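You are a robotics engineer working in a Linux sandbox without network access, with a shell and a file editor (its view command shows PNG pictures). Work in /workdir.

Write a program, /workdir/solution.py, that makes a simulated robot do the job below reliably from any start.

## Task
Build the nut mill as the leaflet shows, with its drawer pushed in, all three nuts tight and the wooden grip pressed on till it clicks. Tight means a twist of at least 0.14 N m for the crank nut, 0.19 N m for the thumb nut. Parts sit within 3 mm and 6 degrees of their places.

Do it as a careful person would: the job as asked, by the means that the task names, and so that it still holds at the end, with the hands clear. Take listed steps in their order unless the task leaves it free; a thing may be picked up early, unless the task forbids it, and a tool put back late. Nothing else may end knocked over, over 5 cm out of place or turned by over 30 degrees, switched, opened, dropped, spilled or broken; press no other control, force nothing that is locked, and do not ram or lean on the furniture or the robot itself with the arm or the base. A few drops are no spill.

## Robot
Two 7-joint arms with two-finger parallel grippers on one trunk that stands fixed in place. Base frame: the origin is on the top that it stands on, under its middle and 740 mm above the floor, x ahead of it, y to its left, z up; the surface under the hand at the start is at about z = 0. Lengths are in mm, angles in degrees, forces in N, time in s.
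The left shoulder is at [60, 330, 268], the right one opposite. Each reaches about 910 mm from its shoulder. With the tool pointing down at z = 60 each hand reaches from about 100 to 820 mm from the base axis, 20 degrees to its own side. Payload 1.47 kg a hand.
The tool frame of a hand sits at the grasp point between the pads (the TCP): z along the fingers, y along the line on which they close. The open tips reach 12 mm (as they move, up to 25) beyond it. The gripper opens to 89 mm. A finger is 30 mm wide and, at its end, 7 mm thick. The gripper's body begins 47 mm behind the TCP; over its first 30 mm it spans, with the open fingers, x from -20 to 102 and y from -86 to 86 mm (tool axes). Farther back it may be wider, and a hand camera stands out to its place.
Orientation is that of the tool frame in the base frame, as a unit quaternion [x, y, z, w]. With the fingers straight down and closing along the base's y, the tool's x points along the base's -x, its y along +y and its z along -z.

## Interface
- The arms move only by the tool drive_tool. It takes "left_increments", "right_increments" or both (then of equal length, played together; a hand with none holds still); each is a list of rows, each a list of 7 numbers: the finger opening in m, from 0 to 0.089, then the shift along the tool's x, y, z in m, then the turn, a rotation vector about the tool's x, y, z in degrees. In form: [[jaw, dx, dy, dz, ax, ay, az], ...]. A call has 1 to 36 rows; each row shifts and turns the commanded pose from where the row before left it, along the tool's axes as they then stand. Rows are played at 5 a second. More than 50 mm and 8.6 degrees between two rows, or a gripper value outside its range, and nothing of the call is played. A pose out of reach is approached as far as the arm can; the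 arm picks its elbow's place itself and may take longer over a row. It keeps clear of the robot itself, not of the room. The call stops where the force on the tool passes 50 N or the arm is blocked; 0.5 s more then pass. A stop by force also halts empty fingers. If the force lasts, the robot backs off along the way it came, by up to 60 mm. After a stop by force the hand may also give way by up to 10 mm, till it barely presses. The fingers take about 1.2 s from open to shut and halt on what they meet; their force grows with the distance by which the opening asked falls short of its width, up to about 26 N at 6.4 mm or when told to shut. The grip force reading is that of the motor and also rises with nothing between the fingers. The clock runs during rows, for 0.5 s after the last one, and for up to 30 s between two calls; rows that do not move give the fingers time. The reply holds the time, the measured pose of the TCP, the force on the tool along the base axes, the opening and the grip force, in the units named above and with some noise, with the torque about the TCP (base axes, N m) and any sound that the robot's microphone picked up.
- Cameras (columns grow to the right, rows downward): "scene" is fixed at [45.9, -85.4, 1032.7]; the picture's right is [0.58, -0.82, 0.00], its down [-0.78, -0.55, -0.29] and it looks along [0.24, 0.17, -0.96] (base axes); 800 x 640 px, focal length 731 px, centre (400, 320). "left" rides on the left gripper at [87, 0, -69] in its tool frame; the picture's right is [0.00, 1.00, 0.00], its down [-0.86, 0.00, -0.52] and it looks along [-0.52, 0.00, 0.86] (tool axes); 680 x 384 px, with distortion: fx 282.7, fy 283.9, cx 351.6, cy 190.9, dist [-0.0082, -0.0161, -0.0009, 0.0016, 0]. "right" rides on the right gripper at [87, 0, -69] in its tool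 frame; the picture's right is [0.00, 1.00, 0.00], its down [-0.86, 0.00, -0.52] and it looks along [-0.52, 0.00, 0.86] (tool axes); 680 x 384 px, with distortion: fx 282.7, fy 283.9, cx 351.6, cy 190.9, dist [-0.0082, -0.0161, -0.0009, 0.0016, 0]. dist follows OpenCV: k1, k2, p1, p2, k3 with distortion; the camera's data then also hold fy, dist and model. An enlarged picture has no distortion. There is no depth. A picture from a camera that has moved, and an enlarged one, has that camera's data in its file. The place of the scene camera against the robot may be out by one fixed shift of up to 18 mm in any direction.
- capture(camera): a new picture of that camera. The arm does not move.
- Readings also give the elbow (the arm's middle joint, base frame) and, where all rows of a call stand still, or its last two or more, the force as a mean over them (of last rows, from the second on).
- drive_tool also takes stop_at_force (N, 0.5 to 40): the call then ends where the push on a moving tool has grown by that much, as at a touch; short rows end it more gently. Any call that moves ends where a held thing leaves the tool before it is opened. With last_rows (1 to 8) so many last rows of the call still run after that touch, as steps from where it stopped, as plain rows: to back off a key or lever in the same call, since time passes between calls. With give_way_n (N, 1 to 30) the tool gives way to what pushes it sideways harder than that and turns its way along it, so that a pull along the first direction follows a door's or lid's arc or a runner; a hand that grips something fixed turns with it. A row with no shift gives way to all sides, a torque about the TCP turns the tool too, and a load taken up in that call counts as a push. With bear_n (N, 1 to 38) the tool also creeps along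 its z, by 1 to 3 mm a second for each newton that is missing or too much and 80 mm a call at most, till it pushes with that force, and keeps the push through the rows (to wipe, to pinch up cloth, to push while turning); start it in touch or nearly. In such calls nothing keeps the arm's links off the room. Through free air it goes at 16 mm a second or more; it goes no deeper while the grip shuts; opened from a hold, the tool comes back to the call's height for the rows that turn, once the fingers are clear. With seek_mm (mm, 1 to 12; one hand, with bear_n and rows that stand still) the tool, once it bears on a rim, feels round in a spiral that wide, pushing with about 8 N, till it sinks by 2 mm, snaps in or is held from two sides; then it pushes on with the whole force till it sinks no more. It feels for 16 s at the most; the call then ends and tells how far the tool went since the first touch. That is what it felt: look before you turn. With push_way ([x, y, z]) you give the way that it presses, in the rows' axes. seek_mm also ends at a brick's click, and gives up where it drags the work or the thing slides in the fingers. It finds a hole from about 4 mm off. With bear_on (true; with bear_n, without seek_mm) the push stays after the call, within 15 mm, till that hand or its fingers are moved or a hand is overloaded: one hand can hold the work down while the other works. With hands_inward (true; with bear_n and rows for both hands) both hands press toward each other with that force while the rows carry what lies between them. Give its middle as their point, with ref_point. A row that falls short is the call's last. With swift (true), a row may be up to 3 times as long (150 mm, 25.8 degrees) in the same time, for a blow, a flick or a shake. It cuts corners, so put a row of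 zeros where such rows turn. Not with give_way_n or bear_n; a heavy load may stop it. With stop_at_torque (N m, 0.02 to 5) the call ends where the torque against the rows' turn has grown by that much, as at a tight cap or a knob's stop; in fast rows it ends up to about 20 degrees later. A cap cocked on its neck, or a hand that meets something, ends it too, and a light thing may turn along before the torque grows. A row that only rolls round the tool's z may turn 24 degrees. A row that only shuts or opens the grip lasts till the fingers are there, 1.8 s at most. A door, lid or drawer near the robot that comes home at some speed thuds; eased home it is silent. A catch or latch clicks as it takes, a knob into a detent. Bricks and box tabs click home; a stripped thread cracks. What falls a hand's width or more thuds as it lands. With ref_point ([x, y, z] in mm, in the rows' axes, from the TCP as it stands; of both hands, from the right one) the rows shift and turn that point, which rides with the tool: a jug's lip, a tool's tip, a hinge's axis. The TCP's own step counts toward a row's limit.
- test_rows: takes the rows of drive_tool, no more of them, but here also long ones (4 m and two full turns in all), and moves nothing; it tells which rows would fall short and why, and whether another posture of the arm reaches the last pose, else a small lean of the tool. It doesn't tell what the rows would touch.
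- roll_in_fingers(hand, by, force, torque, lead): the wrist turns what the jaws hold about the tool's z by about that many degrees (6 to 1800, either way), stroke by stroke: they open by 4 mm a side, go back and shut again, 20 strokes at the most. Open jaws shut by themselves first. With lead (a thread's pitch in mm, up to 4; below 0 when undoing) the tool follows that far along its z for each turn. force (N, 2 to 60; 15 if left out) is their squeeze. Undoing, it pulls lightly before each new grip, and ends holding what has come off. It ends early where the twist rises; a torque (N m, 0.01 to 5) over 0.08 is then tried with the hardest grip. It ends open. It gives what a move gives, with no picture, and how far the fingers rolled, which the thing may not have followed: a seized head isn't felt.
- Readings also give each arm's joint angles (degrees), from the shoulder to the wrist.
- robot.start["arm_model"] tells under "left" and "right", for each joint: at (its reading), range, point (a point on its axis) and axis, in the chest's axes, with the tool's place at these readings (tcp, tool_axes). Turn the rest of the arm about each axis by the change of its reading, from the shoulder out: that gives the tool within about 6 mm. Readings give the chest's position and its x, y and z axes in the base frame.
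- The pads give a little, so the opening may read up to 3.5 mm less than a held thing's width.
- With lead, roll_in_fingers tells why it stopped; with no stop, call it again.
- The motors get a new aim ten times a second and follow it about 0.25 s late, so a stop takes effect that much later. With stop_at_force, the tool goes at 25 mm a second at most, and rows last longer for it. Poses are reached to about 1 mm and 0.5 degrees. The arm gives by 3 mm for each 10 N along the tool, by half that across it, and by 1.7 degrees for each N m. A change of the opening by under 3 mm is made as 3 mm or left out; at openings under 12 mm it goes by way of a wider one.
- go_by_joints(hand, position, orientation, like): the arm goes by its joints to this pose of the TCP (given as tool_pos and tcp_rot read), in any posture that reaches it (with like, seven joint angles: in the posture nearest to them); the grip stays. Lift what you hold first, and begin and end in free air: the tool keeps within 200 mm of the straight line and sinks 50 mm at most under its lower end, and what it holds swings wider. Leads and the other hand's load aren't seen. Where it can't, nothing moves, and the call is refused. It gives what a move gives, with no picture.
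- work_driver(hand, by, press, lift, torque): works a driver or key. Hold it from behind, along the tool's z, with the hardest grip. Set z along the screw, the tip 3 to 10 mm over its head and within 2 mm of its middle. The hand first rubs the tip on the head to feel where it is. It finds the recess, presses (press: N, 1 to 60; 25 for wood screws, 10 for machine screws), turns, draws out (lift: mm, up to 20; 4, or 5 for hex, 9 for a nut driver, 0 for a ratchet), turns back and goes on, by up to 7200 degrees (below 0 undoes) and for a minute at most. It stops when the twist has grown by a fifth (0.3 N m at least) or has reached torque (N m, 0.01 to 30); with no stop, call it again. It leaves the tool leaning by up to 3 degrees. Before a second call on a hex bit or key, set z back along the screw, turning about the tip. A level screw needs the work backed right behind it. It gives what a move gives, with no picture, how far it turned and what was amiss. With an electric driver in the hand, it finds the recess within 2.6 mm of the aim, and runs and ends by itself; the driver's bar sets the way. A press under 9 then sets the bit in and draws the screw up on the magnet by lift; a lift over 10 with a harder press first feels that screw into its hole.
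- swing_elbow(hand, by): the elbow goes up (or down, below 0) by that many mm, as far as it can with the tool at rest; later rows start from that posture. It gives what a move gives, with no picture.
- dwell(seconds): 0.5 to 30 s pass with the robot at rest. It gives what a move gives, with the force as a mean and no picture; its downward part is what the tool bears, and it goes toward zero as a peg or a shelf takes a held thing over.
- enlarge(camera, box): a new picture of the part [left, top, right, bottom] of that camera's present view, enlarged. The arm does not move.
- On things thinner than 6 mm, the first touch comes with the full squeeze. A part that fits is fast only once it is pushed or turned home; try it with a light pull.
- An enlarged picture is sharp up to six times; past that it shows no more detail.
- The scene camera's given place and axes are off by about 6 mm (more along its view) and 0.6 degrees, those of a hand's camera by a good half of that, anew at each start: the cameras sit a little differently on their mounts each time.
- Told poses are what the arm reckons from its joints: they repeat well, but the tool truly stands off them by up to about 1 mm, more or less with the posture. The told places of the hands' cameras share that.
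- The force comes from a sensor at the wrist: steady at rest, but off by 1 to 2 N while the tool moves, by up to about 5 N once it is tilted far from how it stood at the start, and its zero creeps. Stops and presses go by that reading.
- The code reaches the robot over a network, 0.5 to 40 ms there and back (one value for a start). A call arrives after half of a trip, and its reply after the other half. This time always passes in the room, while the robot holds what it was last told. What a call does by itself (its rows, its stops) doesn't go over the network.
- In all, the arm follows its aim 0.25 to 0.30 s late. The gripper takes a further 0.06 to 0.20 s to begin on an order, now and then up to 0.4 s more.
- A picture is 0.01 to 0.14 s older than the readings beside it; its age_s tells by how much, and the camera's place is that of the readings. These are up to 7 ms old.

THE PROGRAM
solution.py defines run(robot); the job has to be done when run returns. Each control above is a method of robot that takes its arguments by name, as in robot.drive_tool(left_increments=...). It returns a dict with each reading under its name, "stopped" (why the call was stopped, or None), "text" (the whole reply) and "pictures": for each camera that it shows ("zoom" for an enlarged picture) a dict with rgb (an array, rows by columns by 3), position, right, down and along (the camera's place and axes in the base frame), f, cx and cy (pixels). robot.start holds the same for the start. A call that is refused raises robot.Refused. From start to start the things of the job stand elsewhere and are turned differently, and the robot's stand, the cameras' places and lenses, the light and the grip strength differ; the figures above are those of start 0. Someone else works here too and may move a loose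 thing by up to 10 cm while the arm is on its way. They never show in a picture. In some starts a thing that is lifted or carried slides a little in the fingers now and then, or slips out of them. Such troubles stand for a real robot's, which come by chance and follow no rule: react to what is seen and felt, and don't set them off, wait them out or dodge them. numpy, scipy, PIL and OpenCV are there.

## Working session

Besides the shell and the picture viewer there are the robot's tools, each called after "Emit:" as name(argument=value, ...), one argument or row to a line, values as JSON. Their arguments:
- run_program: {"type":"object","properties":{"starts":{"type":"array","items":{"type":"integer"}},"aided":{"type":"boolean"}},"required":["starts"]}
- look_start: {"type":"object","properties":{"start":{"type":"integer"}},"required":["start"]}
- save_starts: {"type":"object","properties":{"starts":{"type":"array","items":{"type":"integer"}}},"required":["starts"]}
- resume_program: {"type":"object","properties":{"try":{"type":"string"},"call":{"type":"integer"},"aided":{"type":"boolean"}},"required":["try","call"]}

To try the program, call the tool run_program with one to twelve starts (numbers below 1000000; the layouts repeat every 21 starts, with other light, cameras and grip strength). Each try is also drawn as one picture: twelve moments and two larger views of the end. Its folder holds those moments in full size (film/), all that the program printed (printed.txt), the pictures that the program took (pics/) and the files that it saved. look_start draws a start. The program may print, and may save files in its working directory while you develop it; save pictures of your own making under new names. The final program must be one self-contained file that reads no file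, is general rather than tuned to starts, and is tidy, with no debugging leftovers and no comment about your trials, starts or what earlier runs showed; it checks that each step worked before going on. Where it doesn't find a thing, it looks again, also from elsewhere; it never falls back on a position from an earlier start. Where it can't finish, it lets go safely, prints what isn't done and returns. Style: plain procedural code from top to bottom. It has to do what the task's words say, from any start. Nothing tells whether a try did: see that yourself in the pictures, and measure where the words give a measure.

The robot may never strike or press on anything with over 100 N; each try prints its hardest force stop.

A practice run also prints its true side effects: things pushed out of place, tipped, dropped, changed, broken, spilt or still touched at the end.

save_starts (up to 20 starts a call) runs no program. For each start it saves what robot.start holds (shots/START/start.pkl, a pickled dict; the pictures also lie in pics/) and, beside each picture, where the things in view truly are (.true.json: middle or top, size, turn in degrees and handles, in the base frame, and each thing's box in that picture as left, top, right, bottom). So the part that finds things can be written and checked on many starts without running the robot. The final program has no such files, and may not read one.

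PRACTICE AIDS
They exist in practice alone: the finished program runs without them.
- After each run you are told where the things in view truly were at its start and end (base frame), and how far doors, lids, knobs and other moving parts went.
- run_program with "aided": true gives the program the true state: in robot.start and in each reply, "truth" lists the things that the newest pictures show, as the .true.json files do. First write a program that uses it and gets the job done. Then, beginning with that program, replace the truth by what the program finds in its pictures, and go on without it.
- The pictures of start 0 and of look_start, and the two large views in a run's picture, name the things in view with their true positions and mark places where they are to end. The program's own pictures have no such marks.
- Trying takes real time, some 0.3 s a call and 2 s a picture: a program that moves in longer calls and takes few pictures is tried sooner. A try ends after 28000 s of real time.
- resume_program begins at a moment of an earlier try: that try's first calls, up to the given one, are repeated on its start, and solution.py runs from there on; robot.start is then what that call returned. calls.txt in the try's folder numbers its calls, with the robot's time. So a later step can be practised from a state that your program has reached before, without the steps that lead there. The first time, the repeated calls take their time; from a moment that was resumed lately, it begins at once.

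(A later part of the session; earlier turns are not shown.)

```bash
cd /workdir && cat src/80_steps.py
```

```text
# ---------------------------------------------------------------------------------------------
# The steps of the leaflet
# ---------------------------------------------------------------------------------------------

# For each part: where its foot ends in the mill's axes, the height of what it has to pass over,
# and what it is aimed at.
SEATS = {
    'drawer': ((0, -19.5, 10), 85, 'body'),
    'ring': ((0, 0, 63.9), 70, 'body'),
    'shaft': ((0, 0, 57), 88, 'body'),
    'hopper': ((0, 0, 70), 181, 'ring'),
    'spacer 1': ((-POST_X, 0, 64), 146, 'post'),
    'spacer 2': ((POST_X, 0, 64), 146, 'post'),
    'bar': ((0, 0, 124), 181, 'body'),
    'thumb nut 1': ((-POST_X, 0, 134), 146, 'post'),
    'thumb nut 2': ((POST_X, 0, 134), 146, 'post'),
    'bush': ((0, 0, 134), 181, 'tip'),
    'collar': ((0, 0, 144), 181, 'tip'),
    'crank': ((0, 0, 159.5), 181, 'tip'),
    'crank nut': ((0, 0, 170), 181, 'tip'),
    'grip': ((CRANK_THROW, 0, 169), 192, 'crank'),
}
# How far above its seat the hand lets a part go: spacers slide the last of the way, beside the
# hopper's rim, and nuts are screwed down.
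LET_GO_ABOVE = {'spacer': 13, 'thumb nut': 10, 'crank nut': 7, 'grip': 1}
# The thread's pitch and the twist that a nut is tightened with.
THREADS = {'thumb nut': (1.25, 0.3), 'crank nut': (1.0, 0.23)}
CRANK_YAW = -45
REGRIPS = 5
# Shifts and turns that are tried in turn where a part does not go down.
NUDGES = ((0, 0, 0), (0.9, 0, 12), (-0.9, 0, -12), (0, 0.9, 24), (0, -0.9, -24), (0, 0, 36), (0, 0, -36), (0, 0, 45))


def note_built(work, name, pose):
    work['things'][name] = {'on': 'body', 'seat': inverse(pose_of(work, 'body')) @ pose, 'doubt': 0}


def slide_in(work, hand):
    """Carries the held drawer into the slot, as far as the fingers can go; tells whether it got there."""
    before, inside = (pose_of(work, 'body') @ pose @ hold_on(work, 'drawer') for pose in DRAWER_WAY)
    if push_to(work, hand, before, 4) > 2:
        raise RuntimeError('something lies before the slot')
    for aside in (0, 1.2, -1.2, 2.4, -2.4):
        shift = pose_of(work, 'body')[:3, 0] * aside
        settle(work, hand, shifted(before, shift))
        if has_slid(work, hand, 'drawer'):
            return False
        short = push_to(work, hand, shifted(inside, shift), 6)
        show(work, hand, 'drawer short %.1f' % short)
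        if short < 8:
            return True
        go_straight(work, hand, shifted(before, shift), 8)
    raise RuntimeError('the drawer does not enter the slot')


def insert_drawer(work):
    hand = work['builder']
    site_mill(work)
    mill, cloud = pose_of(work, 'body'), obstacles(work, ['drawer'])

    def suits(hold):
        return drawer_hold_suits(work, mill, hold, cloud)

    for _ in range(REGRIPS):
        fetch(work, 'drawer', suits)
        way = [mill @ pose @ hold_on(work, 'drawer') for pose in DRAWER_WAY]
        if not carry_over(work, hand, 'drawer', [shifted(way[0], 75 * UP), *way]):
            raise RuntimeError('there is no way to carry the drawer')
        if not has_slid(work, hand, 'drawer') and slide_in(work, hand):
            check_held(work, hand, 'drawer')
            return let_go(work, hand, 'drawer', pose_of(work, 'drawer'))
        set_down(work, hand, 'drawer', suits)
    raise RuntimeError('the drawer keeps sliding in the fingers')


def push_drawer(work):
    """Pushes the drawer home by its knob."""
    hand = work['builder']
    for force in (5, 8):
        mill, cloud = pose_of(work, 'body'), obstacles(work)
        work['jaw'][hand] = 0
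        starts = [start for y in (-160, -138) for start in ranked(pushing_poses(y), lambda pose: awkwardness(work, hand, mill @ pose, 0, cloud, 50))]
        start = next((pose for pose in starts if travel(work, hand, shifted(mill @ pose, 45 * UP), [mill @ pose])), None)
        if start is None or push_to(work, hand, mill @ start, 4) > 3:
            del work['things']['drawer']
            raise RuntimeError('the fingers do not get before the drawer')
        home = shifted(start, (0, -86 - start[1, 3], 0))
        push_to(work, hand, mill @ home, force)
        show(work, hand, 'pushed ' + P(inverse(mill) @ tool_pose(work, hand)))
        go_straight(work, hand, mill @ shifted(home, (0, -26, 0)), 8)
        note_built(work, 'drawer', mill @ pose_at(SEATS['drawer'][0]))
        rise(work, hand, 100)
        set_jaw(work, hand, 60)
        expect(work, hand, 'body', 5, 2.5)
        if not measure(work, hand, 'drawer', 8):
            break
        log('   drawer at', P(work['things']['drawer']['seat']))
        if abs(work['things']['drawer']['seat'][1, 3] - SEATS['drawer'][0][1]) < 2:
            return
    del work['things']['drawer']
    raise RuntimeError('the drawer is not seen all the way in')


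def in_slot(work):
    """Whether the drawer has entered its slot; one that is seen nowhere is looked for there."""
    if 'drawer' not in work['things']:
        return True
    pose = inverse(pose_of(work, 'body')) @ pose_of(work, 'drawer')
    return abs(pose[0, 3]) < 8 and -112 < pose[1, 3] < 0 and abs(yaw_of(pose)) < 15


def fit_drawer(work):
    if not in_slot(work):
        insert_drawer(work)
    note_built(work, 'drawer', pose_of(work, 'body') @ DRAWER_WAY[1])
    push_drawer(work)
    work['kept free'] = np.zeros((0, 4))


def seats_for(work, name):
    """The poses in which the part may sit, as far as is known now."""
    place, _, guide = SEATS[name]
    base = pose_of(work, {'ring': 'ring', 'tip': 'shaft', 'crank': 'crank'}.get(guide, 'body'))
    base = flat_pose(*base[:2, 3], 0, yaw_of(base))
    yaws = {'bar': (0, 180), 'crank': (0, 90, 180, 270)}.get(name, ANY_WAY)
    seats = [base @ flat_pose(*place, yaw) for yaw in yaws]
    cloud = obstacles(work, PARTS)
    return [seat for seat in seats if name != 'crank' or forkable(work, seat, cloud)]


def guide_of(work, name):
    """The shape and the pose of what the part is aimed at, and the things that may hide it."""
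    place, _, guide = SEATS[name]
    owner = {'tip': 'shaft', 'post': 'body'}.get(guide, guide)
    if guide == 'body':
        return form_of(work, 'body'), pose_of(work, 'body'), neighbours(work, 'body')
    others = [(shape_of(other), pose_of(work, other)) for other in (*riders(work, 'body'), name) if other != owner]
    return SHAPES[guide], pose_of(work, owner) @ flat_pose(place[0] * (guide == 'post'), 0), others


def peek_poses(work, hand, name, over):
    """Poses near the given one from which the hand's camera sees the guide past the held part, the best first."""
    form, pose, others = guide_of(work, name)
    fingers, in_hand = shape(finger_blocks(opening_of(work, hand))), work['things'][name]['in hand']
    others, cloud = [thing for thing in others if thing[0] is not shape_of(name)], obstacles(work)

    def cost(tool):
        view = dict(camera_of(work, hand, tool), screens=[(fingers, tool), (shape_of(name), tool @ in_hand)])
        shown = len(visible_edges(form, pose, view, others)[0]) + 1
        strain = awkwardness(work, hand, tool, opening_of(work, hand), cloud, load=load_of(work, hand))
        return np.linalg.norm(tool[:3, 3] - over[:3, 3]) / 130 - np.log(shown) + strain / 5

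    ahead = np.cross(UP, over[:3, 1])
    return ranked([shifted(over, up * UP + aside * over[:3, 1] - back * ahead)
                   for up in (12, 45, 100) for aside in (0, 30, -30) for back in (0, 60, 120)], cost)


def aim(work, hand, name):
    """Measures where the part has to go; gives how far that is from where it was expected."""
    guide = SEATS[name][2]
    owner = {'tip': 'shaft', 'post': 'body'}.get(guide, guide)
    form, rough, others = guide_of(work, name)
    if guide in ('body', 'crank'):
        expect(work, hand, guide, 4, 2.5 if guide == 'body' else 10)
    else:
        views = [look(work, hand, corners(form, rough, 9))]
        swing = 20 if name == 'crank' else 0
        pose, match = find_near(form, rough, views, 4, swing, others, LEVEL_PLAY * (1, 1, 1, 1, 1, swing / 10))
        log('   aim', guide, P(pose), 'moved', (pose - rough)[:3, 3], '%.1f' % wrap(yaw_of(pose) - yaw_of(rough)), '%.2f' % match)
        if match < 0.2:
            raise RuntimeError(f'the {owner} is not where it was')
        note_pose(work, owner, pose @ inverse(rough) @ pose_of(work, owner))


def carry_over(work, hand, name, way):
    """Brings the held part to the first pose of its way, and measures its guide; tells whether it could."""
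    if not any(travel(work, hand, pose, way) for pose in peek_poses(work, hand, name, way[0])[:2]):
        return False
    log('   peek', way[0][:3, :3].T @ (tool_pose(work, hand) - way[0])[:3, 3])
    aim(work, hand, name)
    return travel(work, hand, way[0])


def lower_onto(work, hand, name, seat, height):
    """Lowers the held part, feeling for its seat; gives the seat, or None if the part has slid."""
    low = LET_GO_ABOVE.get(kind_of(name), 0)
    over = shifted(seat @ hold_on(work, name), height * UP)
    for x, y, yaw in NUDGES:
        nudged = seat @ flat_pose(x, y, 0, yaw * (name == 'crank'))
        goal = shifted(nudged @ hold_on(work, name), low * UP)
        settle(work, hand, shifted(goal, (height - low) * UP))
        if has_slid(work, hand, name):
            rise(work, hand, over[2, 3] - tool_pose(work, hand)[2, 3])
            return None
        short = push_to(work, hand, shifted(goal, -2 * UP * (kind_of(name) != 'spacer')), 4 if 'nut' in name else 7) - 2
        show(work, hand, 'down %s short %.1f' % (name, short))
        check_held(work, hand, name)
        if short < 2:
            return seat @ turned((0, 0, yaw * (name == 'crank')))
        height = low + short + 3
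        rise(work, hand, 3)
    raise RuntimeError(f'the {name} does not go down onto its seat')


def put_on(work, name):
    """Fetches a part and lowers it onto its seat, still holding it; gives the seat."""
    hand, ((_, _, z), top, _) = work['builder'], SEATS[name]
    low, height = LET_GO_ABOVE.get(kind_of(name), 0) * UP, top + 4 - z
    cloud, seats = obstacles(work, [name]), seats_for(work, name)

    def cost(seat, hold):
        return awkwardness(work, hand, shifted(seat @ hold, low), gape_for(name), cloud, height)

    def suits(hold):
        return any(np.isfinite(cost(seat, hold)) for seat in seats)

    for _ in range(REGRIPS):
        fetch(work, name, suits)
        hold = hold_on(work, name)
        for seat in ranked(seats, partial(cost, hold=hold))[:6]:
            if carry_over(work, hand, name, [shifted(seat @ hold, height * UP), shifted(seat @ hold, low)]):
                measured = min(seats_for(work, name), key=lambda other: abs(wrap(yaw_of(other) - yaw_of(seat))))
                reached = lower_onto(work, hand, name, measured, height)
                if reached is not None:
                    return reached
                break
        set_down(work, hand, name, suits)
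    raise RuntimeError(f'the {name} does not get to its seat')


def seen_seated(work, hand, name, seat):
    """The part's pose on or above its seat, if the hand's camera shows it there."""
    form, others = shape_of(name), things_near(work, seat[:3, 3], name)
    views = [look(work, hand, corners(form, seat, 12))]
    shifts = [z * UP + aside * tool_pose(work, hand)[:3, 1] for z in np.arange(-3, 14, 0.5) for aside in np.arange(-2, 2.1, 0.5)]
    pose = sweep(form, [seat], views, np.array(shifts), 0.7, others)[0]
    play = np.array([0.3, 0.3, 1, 4, 4, 4] if name == 'crank' else [0.3, 0.3, 1, 0, 0, 0])
    pose, match = fit(form, pose, views, play, others=others)
    log('   seated', name, (pose - seat)[:3, 3], 'tilt %.1f' % tilt_of(pose), '%.2f' % match, '%.2f' % colour_match(kind_of(name), pose, views))
    return pose if match * colour_match(kind_of(name), pose, views) > 0.15 else None


def find_on_mill(work, name, seats):
    """Looks for the part on those seats, from where the builder is and then from other sides."""
    hand = work['builder']
    out = bearing(pose_of(work, 'body')[:3, 3] - work['shoulder'][hand])
    for roll in (None, 0, 100, -100):
        for seat in seats:
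            if roll is None or go_to_see(work, hand, corners(shape_of(name), seat), out + roll, (0, 0, 60)):
                pose = seen_seated(work, hand, name, seat)
                if pose is not None:
                    return pose
    work['things'].pop(name, None)
    raise RuntimeError(f'the {name} is not to be seen')


def fit_part(work, name):
    hand, seats = work['builder'], seats_for(work, name)[:4 if name == 'crank' else 1]
    if name in work['things']:
        seats = [put_on(work, name)]
        let_go(work, hand, name, seats[0])
    pose = find_on_mill(work, name, seats)
    if pose[2, 3] > seats[0][2, 3] + 2.5:
        note_pose(work, name, pose)
        raise RuntimeError(f'the {name} stands too high')
    note_built(work, name, pose if name == 'crank' else seats[0])


def hold_crank(work):
    """Sets the helper's fingers on both sides of the crank's pin, so that the shaft cannot turn."""
    helper, cloud = other_hand(work['builder']), obstacles(work, ['crank'])
    work['jaw'][helper] = 26
    for pose in ranked(fork_poses(work, pose_of(work, 'crank')), lambda pose: fork_cost(work, pose, cloud)):
        if travel(work, helper, pose @ pose_at((0, 0, -50)), [pose]):
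            settle(work, helper, pose @ pose_at((0, 0, -40)), 0.5)
            short = push_to(work, helper, pose, 4)
            show(work, helper, 'fork short %.1f' % short)
            if short < 6:
                return set_jaw(work, helper, 13)
            go_straight(work, helper, pose @ pose_at((0, 0, -50)))
    raise RuntimeError('the crank cannot be held')


def release_crank(work):
    helper = other_hand(work['builder'])
    set_jaw(work, helper, 26)
    go_straight(work, helper, tool_pose(work, helper) @ pose_at((0, 0, -50)))
    park(work, helper)


def screw_down(work, name):
    """Turns the nut under the builder's fingers till it is tight."""
    hand, (pitch, torque) = work['builder'], THREADS[kind_of(name)]
    centred = tool_pose(work, hand)
    for _ in range(6):
        reply = call(work, 'roll_in_fingers', hand=hand, by=720, lead=pitch, torque=torque)
        work['jaw'][hand] = min(WIDEST, opening_of(work, hand))
        show(work, hand, 'rolled')
        pose = seen_seated(work, hand, name, pose_of(work, name))
        if pose is None:
            del work['things'][name]
            raise RuntimeError(f'the {name} is not seen on its thread')
        if 'rose to the torque' in reply['text']:
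            if pose[2, 3] < SEATS[name][0][2] + 2:
                return
            raise RuntimeError(f'the {name} is stuck on its way down')
        tool = tool_pose(work, hand)
        height = max(tool[2, 3], (pose_of(work, name) @ upright_holds(name, 0)[0])[2, 3])
        settle(work, hand, pose_at((*centred[:2, 3], height), tool_axes(yaw_of(tool))), 0.4)
    raise RuntimeError(f'the {name} does not get tight')


def find_crank(work):
    """Looks which way the crank points."""
    hand, form, others = work['builder'], SHAPES['crank'], neighbours(work, 'crank')
    hub = pose_of(work, 'crank')[:3, 3]
    out, circle = bearing(hub - work['shoulder'][hand]), hub + rim(95, 20)[:, :3]
    for roll in (0, 100, -100):
        if go_to_see(work, hand, circle, out + roll, (-50, 0, 80)):
            views = [look(work, hand, circle)]
            poses = [flat_pose(*hub, yaw) @ turned((0, sag, 0)) for yaw in range(0, 360, 3) for sag in (0, 6)]
            pose = sweep(form, poses, views, level_grid(3, 1.5), 1.5, others)[0]
            pose, match = fit(form, pose, views, np.array([0.5, 0.5, 0.5, 1, 1, 2]), others=others)
            log('   crank', P(pose), '%.2f' % match)
            if match * colour_match('crank', pose, views) > 0.2:
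                turn = flat_pose(*hub, yaw_of(pose)) @ inverse(flat_pose(*hub, yaw_of(pose_of(work, 'crank'))))
                for name in ('shaft', 'grip') if built(work, 'grip') else ('shaft',):
                    note_pose(work, name, turn @ pose_of(work, name))
                return note_pose(work, 'crank', pose)
    raise RuntimeError('the crank is not to be seen')


def turn_crank(work, turn):
    """Turns the crank by its grip, or by its pin as long as that is bare."""
    hand, crank = work['builder'], pose_of(work, 'crank')
    tips, width = (188, 26) if built(work, 'grip') else (174, 8)
    spots = [carry(flat_pose(*crank[:2, 3], 0, yaw_of(crank) + angle), (CRANK_THROW, 0, tips))
             for angle in np.linspace(0, turn, int(abs(turn) / 4) + 2)]
    cloud, opening = obstacles(work, ['grip', 'crank']), width + 12
    arcs = [[holding_pose(spot, width, heading, 0) for spot in spots] for heading in ANY_WAY]
    work['jaw'][hand] = opening
    for arc in ranked(arcs, lambda arc: max(awkwardness(work, hand, pose, opening, cloud) for pose in arc[::4] + arc[-1:]))[:4]:
        if travel(work, hand, shifted(arc[0], 45 * UP), arc[::4] + arc[-1:]):
            if push_to(work, hand, arc[0], 4) > 3:
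                raise RuntimeError('something is in the way of the fingers at the crank')
            set_jaw(work, hand, 0)
            stopped = drive(work, hand, arc[1:] + arc[-1:], stop_at_force=12)
            show(work, hand, 'turned %.0f %s' % (turn, stopped))
            set_jaw(work, hand, opening)
            rise(work, hand, 50)
            return find_crank(work)
    raise RuntimeError('there is no way to turn the crank')


def return_to_nut(work, name):
    """Sets the open fingers round a nut that stands on its thread."""
    hand = work['builder']
    if name == 'crank nut':
        find_crank(work)
        cloud, crank = obstacles(work, PARTS), pose_of(work, 'crank')
        turn = next((turn for turn in sorted(range(-180, 180, 30), key=abs) if forkable(work, crank @ turned((0, 0, turn)), cloud)), 0)
        if turn:
            turn_crank(work, turn)
    seat, cloud = pose_of(work, name), obstacles(work, [name])
    work['jaw'][hand] = gape_for(name)
    poses = ranked([seat @ hold for hold in upright_holds(name, 0)], lambda pose: awkwardness(work, hand, pose, gape_for(name), cloud, 45))
    if not any(travel(work, hand, shifted(pose, 45 * UP), [pose]) for pose in poses[:3]):
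        raise RuntimeError(f'there is no way to the {name}')
    push_to(work, hand, shifted(tool_pose(work, hand), -41 * UP), 4)


def fit_nut(work, name):
    hand = work['builder']
    if name not in work['things']:
        seats = seats_for(work, name)[:1]
        find_on_mill(work, name, seats)
        note_built(work, name, seats[0])
    if built(work, name):
        return_to_nut(work, name)
    else:
        note_built(work, name, put_on(work, name))
    try:
        if name == 'crank nut':
            hold_crank(work)
        screw_down(work, name)
    finally:
        set_jaw(work, hand, gape_for(name))
        rise(work, hand, 45)
        if opening_of(work, other_hand(hand)) < 20:
            release_crank(work)
    if name == 'crank nut':
        find_crank(work)


def over_grip(work, hand, opening, z):
    """Brings the finger tips above the grip; gives the pose that has them at height z."""
    work['jaw'][hand] = opening
    cloud, spot = obstacles(work, ['grip']), (*pose_of(work, 'grip')[:2, 3], z)
    poses = [holding_pose(spot, opening, heading, 0) for heading in ANY_WAY]
    for pose in ranked(poses, lambda pose: awkwardness(work, hand, pose, opening, cloud, 40))[:4]:
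        if travel(work, hand, shifted(pose, (228 - z) * UP), [pose]):
            return pose
    raise RuntimeError('there is no way to the grip')


def press_grip(work):
    """Presses on the grip's head till it clicks."""
    hand = work['builder']
    for force in (22, 35):
        work['heard'] = ''
        pose = over_grip(work, hand, 0, 194)
        short = push_to(work, hand, pose, force)
        show(work, hand, 'pressed %.1f' % short)
        rise(work, hand, 30)
        if 'snap' in work['heard']:
            return
    raise RuntimeError('the grip does not click')


def point_crank(work):
    """Turns the crank to where the leaflet shows it."""
    find_crank(work)
    for _ in range(4):
        turn = wrap(yaw_of(pose_of(work, 'body')) + CRANK_YAW - yaw_of(pose_of(work, 'crank')))
        if abs(turn) < 2:
            return
        turn_crank(work, turn)
    raise RuntimeError('the crank does not stay where it is turned to')


STEPS = [('fitting the drawer', fit_drawer)]
STEPS += [(f'fitting the {name}', partial(fit_nut if 'nut' in name else fit_part, name=name)) for name in PARTS[1:]]
STEPS += [('pressing the grip on', press_grip), ('turning the crank to its place', point_crank)]


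def make_safe(work):
    """Lifts the hands clear, and leaves what they hold on the table."""
    for hand in HANDS:
        if tool_pose(work, hand)[2, 3] < 250:
            push_to(work, hand, shifted(tool_pose(work, hand), 70 * UP), 15)
    for hand in HANDS:
        name = held_by(work, hand)
        if name:
            has_slid(work, hand, name)
            set_down(work, hand, name)


def attempt(work, step, *arguments):
    """Does a step and tells whether it worked."""
    try:
        step(work, *arguments)
        return True
    except Exception as mishap:
        print(f'At {work["readings"]["time"]:.0f} s: {mishap}.')
        log('MISHAP', mishap if isinstance(mishap, RuntimeError) else traceback.format_exc())
        checkpoint(work, 'mishap%d' % work['calls'])
        return False


def run(robot):
    work, done, tries = begin(robot), 0, 0
    while done < len(STEPS) and tries < 5:
        tries += 1
        if attempt(work, survey):
            while done < len(STEPS) and attempt(work, STEPS[done][1]):
                done, tries = done + 1, 1
                checkpoint(work, 'step%d' % done)
        attempt(work, make_safe)
    for hand in HANDS:
        attempt(work, park, hand)
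    print('Not done: ' + ', '.join(what for what, _ in STEPS[done:]) if done < len(STEPS) else 'The nut mill is built.')
```

```bash
cd /workdir && cat src/58_survey.py src/70_siting.py
```

```text
# ---------------------------------------------------------------------------------------------
# Surveying the table
# ---------------------------------------------------------------------------------------------

# Where the left hand looks from (x, y, heading, pitch); the right one mirrors them.
STATIONS = ((400, 100, -34, 0), (420, 100, -34, 40), (450, 330, 0, 40), (400, 560, 25, 30), (340, 520, 25, 0), (390, 330, 0, 0))


def begin(robot):
    """All that the program knows, as it stands at the start."""
    start = robot.start
    work = {'robot': robot, 'readings': start, 'things': {}, 'heard': '', 'surveys': 0, 'builder': None,
            'clutter': np.zeros((0, 4)), 'kept free': np.zeros((0, 4)), 'table': None,
            'jaw': {}, 'shoulder': {}, 'ranges': {}, 'mount': {}, 'lens': {}, 'light': {}}
    note_pose(work, 'mast', np.eye(4))
    for hand, base in zip(HANDS, ('arm base 1', 'arm base 2')):
        tool, picture = tool_pose(work, hand), start['pictures'][hand]
        axes = camera_axes(picture)
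        work['jaw'][hand] = WIDEST
        work['shoulder'][hand] = np.add(start['chest position'], start['arm_model'][hand]['point'][0])
        work['ranges'][hand] = np.array(start['arm_model'][hand]['range'])
        work['mount'][hand] = pose_at(axes=tool[:3, :3].T @ axes)
        work['lens'][hand] = pose_at(axes.T @ (picture['position'] - tool[:3, 3]))
        work['light'][hand] = light_in(picture['rgb'])
        note_pose(work, base, flat_pose(*work['shoulder'][hand][:2]))
    return work


def tour(work):
    """Wide views of the whole table, from somewhat different places each time."""
    views, dice = [], np.random.default_rng(work['surveys'])
    if work['table'] is None:
        views = [look_wide(work, hand) for hand in HANDS]
        find_table(work, views)
    else:
        for hand in HANDS:
            park(work, hand)
    for hand in HANDS[::-1]:
        if not held_by(work, hand):
            work['jaw'][hand] = WIDEST
        for place in STATIONS:
            change = dice.uniform(-1, 1, 4) * (40, 60, 25, 10) * (work['surveys'] > 0)
            if travel(work, hand, station(hand, *(place + change))):
                views.append(look_wide(work, hand))
        park(work, hand)
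    work['surveys'] += 1
    return views


def go_to_see(work, hand, points, heading, place):
    """Turns the camera toward the heading, at a place that is told from the points' top and turns with it."""
    top, cloud = np.append(points[:, :2].mean(0), points[:, 2].max()), obstacles(work)
    poses = [pose_at(top + spin((0, 0, heading)) @ place + higher * UP, tool_axes(heading)) for higher in (0, 60, 120)]
    return any(awkwardness(work, hand, pose, work['jaw'][hand], cloud) < 5 and travel(work, hand, pose) for pose in poses)


def look_from(work, hand, name, heading, place):
    box = corners(shape_of(name), pose_of(work, name), 8)
    return look(work, hand, box) if go_to_see(work, hand, box, heading, place) else None


def fly_round(work, hand):
    """Views of the mill from above, with the camera on different sides and at two heights."""
    out = bearing(pose_of(work, 'body')[:3, 3] - work['shoulder'][hand])
    places = ((-40, 0, 50), (0, 40, 110), (-60, -30, 50), (0, -40, 110), (20, 0, 50))
    views = [look_from(work, hand, 'body', out + roll, place) for roll, place in zip((-140, -70, 0, 70, 140), places)]
    return [view for view in views if view]


def find_front(work, hand):
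    """Turns the body's axes so that the side with the slot, which bears bright letters, is at -y."""
    pose, turn = pose_of(work, 'body'), yaw_of(tool_pose(work, hand))
    sides = [(side, yaw_of(pose) + 90 * side + aside) for aside in (0, 25, -25, 50, -50) for side in (-1, 1)]
    for side, heading in sorted(sides[:2], key=lambda option: abs(wrap(option[1] - turn))) + sides[2:]:
        view = look_from(work, hand, 'body', heading, (105, 0, 40))
        if view:
            letters = np.stack(np.meshgrid(np.r_[-65:-35, 35:65], [54 * side], np.r_[24:37], indexing='ij'), -1)[:, 0]
            red = sample(view['rgb'], project(view, carry(pose, letters))[0])[..., 0] / view['light'][0] + 0.02
            contrast = np.percentile(red, 93) / np.percentile(red, 30)
            log('   front', side, contrast)
            if (contrast > 1.9) == (side > 0):
                note_pose(work, 'body', pose @ turned((0, 0, 180)))
            return
    raise RuntimeError('neither side of the mill can be looked at')


def set_up(work, views):
    """Chooses the hand that builds, and calibrates both cameras."""
    mill = pose_of(work, 'body')[:3, 3]
    builder = min(HANDS, key=lambda hand: np.linalg.norm(mill - work['shoulder'][hand]))
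    find_leaflets(work, views)
    calibrate(work, builder, ['body', 'board'], views + fly_round(work, builder))
    calibrate(work, other_hand(builder), ['body', 'board'], views)
    find_leaflets(work, views)
    find_front(work, builder)
    work['builder'] = builder
    log('   lens', *(work['lens'][h][:3, 3] for h in HANDS), 'body', P(pose_of(work, 'body')), 'table', work['table'].ravel())


def survey(work):
    """Looks the whole table over and brings all that is known of it up to date."""
    views = tour(work)
    if not work['builder']:
        find_table(work, views)
    find_stand(work, 'body', views)
    find_stand(work, 'board', views)
    if not work['builder']:
        set_up(work, views)
    for name in loose_parts(work) + riders(work, 'board'):
        if not still_there(work, name, views):
            del work['things'][name]
    find_parts(work, views, False)
    find_parts(work, views, True)
    find_clutter(work, views)
# ---------------------------------------------------------------------------------------------
# Giving the mill room: it is dragged by its posts till every step can be done on it
# ---------------------------------------------------------------------------------------------

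PLINTH = block(-80, 80, -65, 65, 0, 6)
RUNWAY = block(-47, 47, -178, -65, 0, 6)
DRAWER_WAY = (flat_pose(0, -114, 12.5), flat_pose(0, -59, 12.5))
TRAIL = 120


def drag_outcome(side, vector):
    """How the mill moves, in its own axes, when a post is dragged: it trails like a cart."""
    post, back, poses = np.array([side * POST_X, 0.0, 0]), np.array([-side, 0.0, 0]), []
    for _ in range(10):
        trailing, post = post + TRAIL * back, post + vector / 10
        back = (trailing - post) / np.linalg.norm(trailing - post)
        poses.append(flat_pose(*(post + POST_X * back)[:2], 0, bearing(-side * back)))
    return poses[4::5]


DRAGS = [(side, vector, drag_outcome(side, vector)) for side in (-1, 1) for angle in (0, 45, -45, 100, -100)
         for vector in [spin((0, 0, angle)) @ (side * 45, 0, 0)]]


def border_of(area):
    return frame(area['low'][0], area['high'][0], area['low'][1], area['high'][1], 0)[::4, :3]


def pushing_poses(y):
    """Tool poses, in the mill's axes, with the edge of the shut fingers toward the drawer's knob."""
    return [holding_pose((0, y, 21), 0, heading, 0) for heading in (90, 270)]


def fork_poses(work, crank):
    """Poses in which the helper's fingers stand on both sides of the crank's pin, the straightest first."""
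    pin = carry(crank, (CRANK_THROW, 0, 0))
    out = bearing(pin - work['shoulder'][other_hand(work['builder'])])
    headings = [yaw_of(crank) + 180 + aside for aside in (0, -15, 15, -30, 30, -45, 45)]
    return [pose_at((*pin[:2], 189.5), tool_axes(heading, 80)) @ pose_at((0, 0, -6))
            for heading in headings if abs(wrap(heading - out)) < 50]


def fork_cost(work, pose, cloud):
    return max(awkwardness(work, other_hand(work['builder']), pose @ pose_at((0, 0, back)), 26, cloud) for back in (0, -50))


def forkable(work, crank, cloud):
    return any(fork_cost(work, pose, cloud) < 6 for pose in fork_poses(work, crank))


def drawer_hold_suits(work, mill, hold, cloud):
    return all(fits(work, work['builder'], mill @ pose @ hold, gape_for('drawer'), cloud, 50) for pose in DRAWER_WAY)


def hands_can_work(work, mill, cloud):
    """Whether the hands have the room and the reach for the drawer and the nuts with the mill at that pose."""
    hand = work['builder']
    nuts = [[mill @ holding_pose((x, 0, 138), 26, heading, 0) for heading in range(0, 360, 45)] for x in (-POST_X, POST_X)]
    return (any(drawer_hold_suits(work, mill, hold, cloud) for hold in upright_holds('drawer', 0))
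            and any(fits(work, hand, mill @ pose, 0, cloud, 50) for pose in pushing_poses(-140))
            and all(hand_room(work, pose, 35, cloud) > 4 for poses in nuts for pose in poses)
            and all(any(awkwardness(work, hand, pose, 35, cloud) < 4 for pose in poses) for poses in nuts)
            and any(forkable(work, mill @ turned((0, 0, yaw)), cloud) for yaw in range(0, 360, 45)))


def plan_drags(work):
    """The fewest drags that give the mill room, as a list of indices into DRAGS."""
    loose = loose_parts(work)
    cloud = obstacles(work, ['body', *loose])
    low, middle, high = (gap_map(work, cloud[cloud[:, 2] >= z]) for z in (0, 125, 210))
    centres = np.array([middle_of(shape_of(name), pose_of(work, name)) for name in loose])
    sizes = np.array([np.linalg.norm((shape_of(name)['high'] - shape_of(name)['low'])[:2]) / 2.4 for name in loose])
    posts = np.array([(-POST_X, 0, 0), (POST_X, 0, 0)])

    def spots(mills, points):
        return np.einsum('nij,kj->nki', mills[:, :3, :3], points) + mills[:, None, :3, 3]

    def gap(grid, mills, points):
        return grid[cell_of(work, grid, spots(mills, points))].min(1)

    def reach(mills, hand, points):
        return np.linalg.norm((spots(mills, points) - work['shoulder'][hand])[..., :2], axis=-1)

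    def swept(mills, area):
        local = np.einsum('nji,nkj->nki', mills[:, :2, :2], centres[:, :2] - mills[:, None, :2, 3])
        beyond = np.maximum(area['low'][:2] - local, local - area['high'][:2])
        return np.linalg.norm(beyond.clip(0), axis=-1) < sizes + 15

    def roomy(mills, spare):
        near = reach(mills, work['builder'], posts)
        return ((gap(low, mills, border_of(RUNWAY)) > 4 + spare) & (gap(high, mills, posts) > 116 + spare)
                & (near.min(1) > 255 + spare) & (near.max(1) < 610 - spare)
                & (reach(mills, other_hand(work['builder']), posts).mean(1) < 940 - spare))

    mills, plans, cleared = pose_of(work, 'body')[None], [[]], np.zeros((1, len(loose)), bool)
    best, least, seen = None, np.inf, set()
    while len(mills) and len(plans[0]) < min(least, 12):
        costs = len(plans[0]) + 1.5 * (cleared | swept(mills, RUNWAY)).sum(1) * bool(plans[0])
        costs[~roomy(mills, 14 if plans[0] else 0)] = np.inf
        for i in np.argsort(costs)[:12]:
            if costs[i] < least and hands_can_work(work, mills[i], cloud):
                best, least = plans[i], costs[i]
        onward, room = [], np.minimum(gap(low, mills, border_of(PLINTH)) - 1, 16)
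        for number, (side, _, (half, whole)) in enumerate(DRAGS):
            post, ends = posts[[(side + 1) // 2]], mills @ whole
            able = (gap(low, mills @ half, border_of(PLINTH)) >= room) & (gap(low, ends, border_of(PLINTH)) >= room)
            for at in (mills, ends):
                able &= (gap(middle, at, post) > 55) & (np.abs(reach(at, work['builder'], post)[:, 0] - 440) < 240)
            more = cleared | swept(mills @ half, PLINTH) | swept(ends, PLINTH)
            onward += [(more[i].sum(), ends[i], plans[i] + [number], more[i]) for i in np.flatnonzero(able)]
        fresh = []
        for _, mill, plan, more in sorted(onward, key=lambda option: option[0]):
            key = (round(mill[0, 3] / 18), round(mill[1, 3] / 18), round(yaw_of(mill) / 12))
            if key not in seen:
                seen.add(key)
                fresh.append((mill, plan, more))
        mills, plans, cleared = np.array([f[0] for f in fresh]), [f[1] for f in fresh], np.array([f[2] for f in fresh])
    if best is None:
        raise RuntimeError('there is no place to work on the mill')
    return best


def drag(work, side, vector):
    hand, mill = work['builder'], pose_of(work, 'body')
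    cloud, others, way = obstacles(work), obstacles(work, ['body']), mill[:3, :3] @ vector
    holds = [holding_pose((side * POST_X, 0, 80), 8, bearing(vector) + heading, 0) for heading in ANY_WAY]

    def cost(hold):
        return (awkwardness(work, hand, mill @ hold, 22, cloud, 80) + awkwardness(work, hand, shifted(mill @ hold, way), 22, others, 80)
                + 3 * abs(hold[:3, 0] @ vector) / np.linalg.norm(vector))

    work['jaw'][hand] = 22
    for hold in ranked(holds, cost)[:5]:
        if travel(work, hand, shifted(mill @ hold, 85 * UP), [mill @ hold, shifted(mill @ hold, way)]):
            break
    else:
        raise RuntimeError('the post cannot be reached')
    expect(work, hand, 'body', 6, 5)
    mill = pose_of(work, 'body')
    settle(work, hand, shifted(mill @ hold, 70 * UP), 0.5)
    if push_to(work, hand, mill @ hold, 6) > 3:
        raise RuntimeError('something is in the way of the fingers at the post')
    set_jaw(work, hand, 0)
    short = push_to(work, hand, shifted(mill @ hold, way), 24)
    show(work, hand, 'dragged %.1f' % short)
    set_jaw(work, hand, 22)
    rise(work, hand, 100)
    note_pose(work, 'body', mill @ drag_outcome(side, vector * (1 - short / np.linalg.norm(vector)))[-1], 5)
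    expect(work, hand, 'body', 18, 15)


def in_the_way(work, area, margin):
    """The loose parts within the margin of some points of the table."""
    gaps = gap_map(work, area)
    return [name for name in loose_parts(work)
            if gaps[cell_of(work, gaps, carry(pose_of(work, name), surface(shape_of(name))))].min() < margin]


def site_mill(work):
    """Drags the mill to where it has room, and clears the drawer's way into it."""
    for _ in range(40):
        plan, mills = plan_drags(work), [pose_of(work, 'body')]
        for number in plan:
            mills += [mills[-1] @ pose for pose in DRAGS[number][2]]
        area = np.vstack([carry(mill, surface(shape([PLINTH]))) for mill in mills[1:]] + [carry(mills[-1], surface(shape([RUNWAY])))])
        work['kept free'] = np.c_[area, np.zeros(len(area))]
        blockers = [name for name in in_the_way(work, area, 14 if plan else 6) if plan or name != 'drawer']
        log('   plan', plan, 'to', P(mills[-1]), 'blockers', blockers)
        if blockers:
            move_aside(work, blockers[0])
        elif plan:
            park(work, other_hand(work['builder']))
            drag(work, *DRAGS[plan[0]][:2])
        else:
            return
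    raise RuntimeError('the mill does not get to where it has room')
```

```bash
cd /workdir && cat dev/ed.py dev/lg.sh dev/vw.py dev/hm.py; ls runs; df -h /workdir | tail -1
```

```text
import re,glob
def sub(old,new,count=1):
    hits=[f for f in glob.glob('/workdir/src/*.py') if old in open(f).read()]
    assert len(hits)==1,(hits,old[:60])
    s=open(hits[0]).read(); assert count==0 or s.count(old)==count,(s.count(old),old[:60]); open(hits[0],'w').write(s.replace(old,new))
def fn(name,new):
    """replace a top-level function (or delete with '')"""
    hits=[f for f in glob.glob('/workdir/src/*.py') if re.search(r'^def %s\('%name,open(f).read(),re.M)]
    assert len(hits)==1,(hits,name)
    s=open(hits[0]).read(); m=re.search(r'^def %s\(.*?(?=^\S|\Z)'%name,s,re.M|re.S)
    m=re.compile(r'^def %s\([^\n]*\n(?:(?:[ \t][^\n]*)?\n)*'%name,re.M).search(s)
    new=new.strip('\n'); tail=s[m.end():]
    open(hits[0],'w').write(s[:m.start()]+(new+('\n\n\n' if tail else '\n') if new else '')+tail)
#!/bin/bash
# lg.sh run [from-pattern] [lines] [width]: compact log
d=$(ls -d /workdir/runs/$1 | tail -1)
grep -v "so far\|head pan\|swing_elbow: .* hand out of reach\|still there\|fingers rolled\|strokes:" $d/log.txt | sed -n "/${2:-.}/,\$p" | awk '/test_rows/{n++; if(n>2) next} !/test_rows/{if(n>2) print "   (" n " test_rows)"; n=0} {print}' | sed -e 's/left hand would fall short: row[0-9, ]*//' -e 's/the commanded pose is now the measured one//' -e 's/ cpu[0-9]*//' -e 's/\[ */[/g' -e 's/  */ /g' -e 's/-0\.0*\([] ]\)/0\1/g' -e 's/\b0\.\([] ]\)/0\1/g' | head -${3:-100} | cut -c1-${4:-170}
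"""vw.py run cols width id[:names]... : montage of saved views with overlays (run = 029 or 029_start1)"""
exec(open('/workdir/dev/rig.py').read())
sys.path.insert(0,'/workdir/dev'); from mont import mont
def load(run,i):
    fs=sorted(glob.glob(sorted(glob.glob('/workdir/runs/%s*'%run))[0]+'/views/*.pkl')); f=[f for f in fs if int(os.path.basename(f)[:4])>=int(i)][0]
    d=load_view(f); d['work']=dict(things=d['things'],readings=d['readings']); return d
if __name__=='__main__':
    ims=[]
    for a in sys.argv[4:]:
        i,*names=a.split(':'); d=load(sys.argv[1],i); w=d['work']
        names=list(w['things']) if names==['all'] else [n.replace('_',' ') for n in names]
        im=draw(d['view'],[(shape_of(n),pose_of(w,n)) for n in names if n in w['things'] and len(shape_of(n)['edges'])]); cv2.putText(im,str(d['view']['id']),(5,25),0,.9,(0,255,255),2); ims.append(im)
    mont(ims,'/workdir/dev/m.png',int(sys.argv[2]),int(sys.argv[3]),1)
"""hm.py run tag: height map with things"""
exec(open('/workdir/dev/rig.py').read())
work=restore(None,sys.argv[1],sys.argv[2]); lo,hi=work['table']; lo=np.maximum(lo,(-100,-700)); hi=np.minimum(hi,(800,900))
im=np.full((int(hi[0]-lo[0]),int(hi[1]-lo[1]),3),255,'u1')
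def dot(c,col):
    for p in c[np.argsort(c[:,2])]: cv2.circle(im,(int(hi[1]-p[1]),int(hi[0]-p[0])),2,col(p[2]),-1)
dot(work['clutter'],lambda z:(int(max(0,200-2*z)),int(max(0,200-2*z)),255))
for n in work['things']:
    if 'hand' in work['things'][n]: continue
    p=pose_of(work,n); dot(carry(p,surface(shape_of(n))),lambda z:(int(max(0,200-z)),160,0)); cv2.putText(im,n,(int(hi[1]-p[1,3]),int(hi[0]-p[0,3])),0,.4,(0,0,0),1)
cv2.imwrite('/workdir/dev/m0.png',im)
002_start1
003_start5
004_start10
005_start10
006_start10
007_start10
008_start10
009_start10
010_start10
011_start10
012_start10
013_start10
014_start10
015_start10
016_start10
017_start10
018_start10
019_start10
020_start10
021_start10
022_start10
022_start31
022_start52
023_start10
024_start10
025_start10
026_start10
027_start0
027_start1
027_start2
027_start3
027_start4
027_start5
027_start6
027_start7
027_start8
027_start9
028_start10
029_start1
029_start10
029_start8
030_start10
031_start0
031_start1
031_start10
031_start2
031_start3
031_start8
032_start2
033_start2
034_start16
034_start2
034_start3
/dev/vda        252G  4.3G   77G   6% /
```

```bash
cd /workdir && for s in 2 3; do echo == $s; dev/lg.sh 034_start$s . 400 150 | grep -v '^ *File\|~~\|\^\^' | tail -32; ls runs/034_start$s/state; done
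```

```text
== 2
 aim ring [389.9 449. 63.9] y12.1 t0.0 moved [0.1 0.2 0 ] 0.0 0.64
 slid? hopper [0 0 0] [0 0 0] 0.74 [-0.1 0 0 ] [0 -0.1 0 ] 0.74 true [-0.2 -0.1 0.4]
#256 down hopper short 0.2 t309 [391.9 451.3 127.5] h57 F [-1.5, -1.5, -1.1] op 83.7
 seated hopper [0.9 -0.5 -1.7] tilt 0.0 0.38 0.34
 seated hopper [0.1 -0.5 -1.3] tilt 0.0 0.45 1.00
CHECKPOINT step4 call 261
STEP spacer 1 261 MB 269
 measure spacer 1 [395.4 844.6 0 ] y0.0 t0.0 moved [-0.5 0 0 ] 0.0 score ['0.56']
#281 gripped spacer 1 t342 [395.4 844.2 70.8] h-90 F [-0.6, -0.3, -0.2] op 19.5
 held spacer 1 [0 0.1 0 ] 0.45
MISHAP Traceback (most recent call last):
 step(work, *arguments)
 seats = [put_on(work, name)]
 if carry_over(work, hand, name, [shifted(seat @ hold, height * UP), shifted(seat @ hold, low)]):
 if not any(travel(work, hand, pose, way) for pose in peek_poses(work, hand, name, way[0])[:2]):
 if not any(travel(work, hand, pose, way) for pose in peek_poses(work, hand, name, way[0])[:2]):
 route = find_route(work, hand, goal, best_posture(work, hand, onward[-1])[0] if len(onward) else None)
 for way in detours(work, hand, start, goal) if ends[1][1] > -3 else ():
 yield raised(start, dice.uniform(start[2, 3] - 20, height)), [middle], raised(goal, dice.uniform(goal[2, 3] - 20, height))
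ValueError: high - low < 0

CHECKPOINT mishap283 call 283
STEP make_safe 283 MB 269
Traceback (most recent call last):
SystemExit: real time cap

CHECKPOINT crash call 284
crash.pkl
mishap283.pkl
step1.pkl
step2.pkl
step3.pkl
step4.pkl
== 3
 route = find_route(work, hand, goal, best_posture(work, hand, onward[-1])[0] if len(onward) else None)
 for way in detours(work, hand, start, goal) if ends[1][1] > -3 else ():
 yield raised(start, dice.uniform(start[2, 3] - 20, height)), [middle], raised(goal, dice.uniform(goal[2, 3] - 20, height))
ValueError: high - low < 0

CHECKPOINT mishap322 call 322
STEP make_safe 322 MB 298
STEP survey 322 MB 298
 no route left [320. 560. 300.] y40.0 t180.0
 no route left [399.3 581.1 300. ] y23.8 t155.7
 no route left [355.4 552.5 300. ] y9.5 t179.2
 no route left [320. 560. 300.] y40.0 t180.0
 leaflet [647.7 62.8 0 ] y-0.1 t0.0 0.2060236308356426 58.0
 leaflet [649.3 -685.9 0 ] y-0.2 t0.0 0.19121472884745022 29.0
MISHAP Traceback (most recent call last):
 step(work, *arguments)
 set_up(work, views)
 calibrate(work, builder, ['body', 'board'], views + fly_round(work, builder))
 views = [look_from(work, hand, 'body', out + roll, place) for roll, place in zip((-140, -70, 0, 70, 140), places)]
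 return look(work, hand, box) if go_to_see(work, hand, box, heading, place) else None
 return any(awkwardness(work, hand, pose, work['jaw'][hand], cloud) < 5 and travel(work, hand, pose) for pose in poses)
 return any(awkwardness(work, hand, pose, work['jaw'][hand], cloud) < 5 and travel(work, hand, pose) for pose in poses)
 route = find_route(work, hand, goal, best_posture(work, hand, onward[-1])[0] if len(onward) else None)
 for way in detours(work, hand, start, goal) if ends[1][1] > -3 else ():
 yield raised(start, dice.uniform(start[2, 3] - 20, height)), [middle], raised(goal, dice.uniform(goal[2, 3] - 20, height))
ValueError: high - low < 0

CHECKPOINT mishap401 call 401
STEP make_safe 401 MB 298
STEP park 401 MB 298
 no route left [320. 560. 300.] y40.0 t180.0
STEP park 403 MB 298
mishap166.pkl
mishap244.pkl
mishap322.pkl
mishap401.pkl
mishap88.pkl
```

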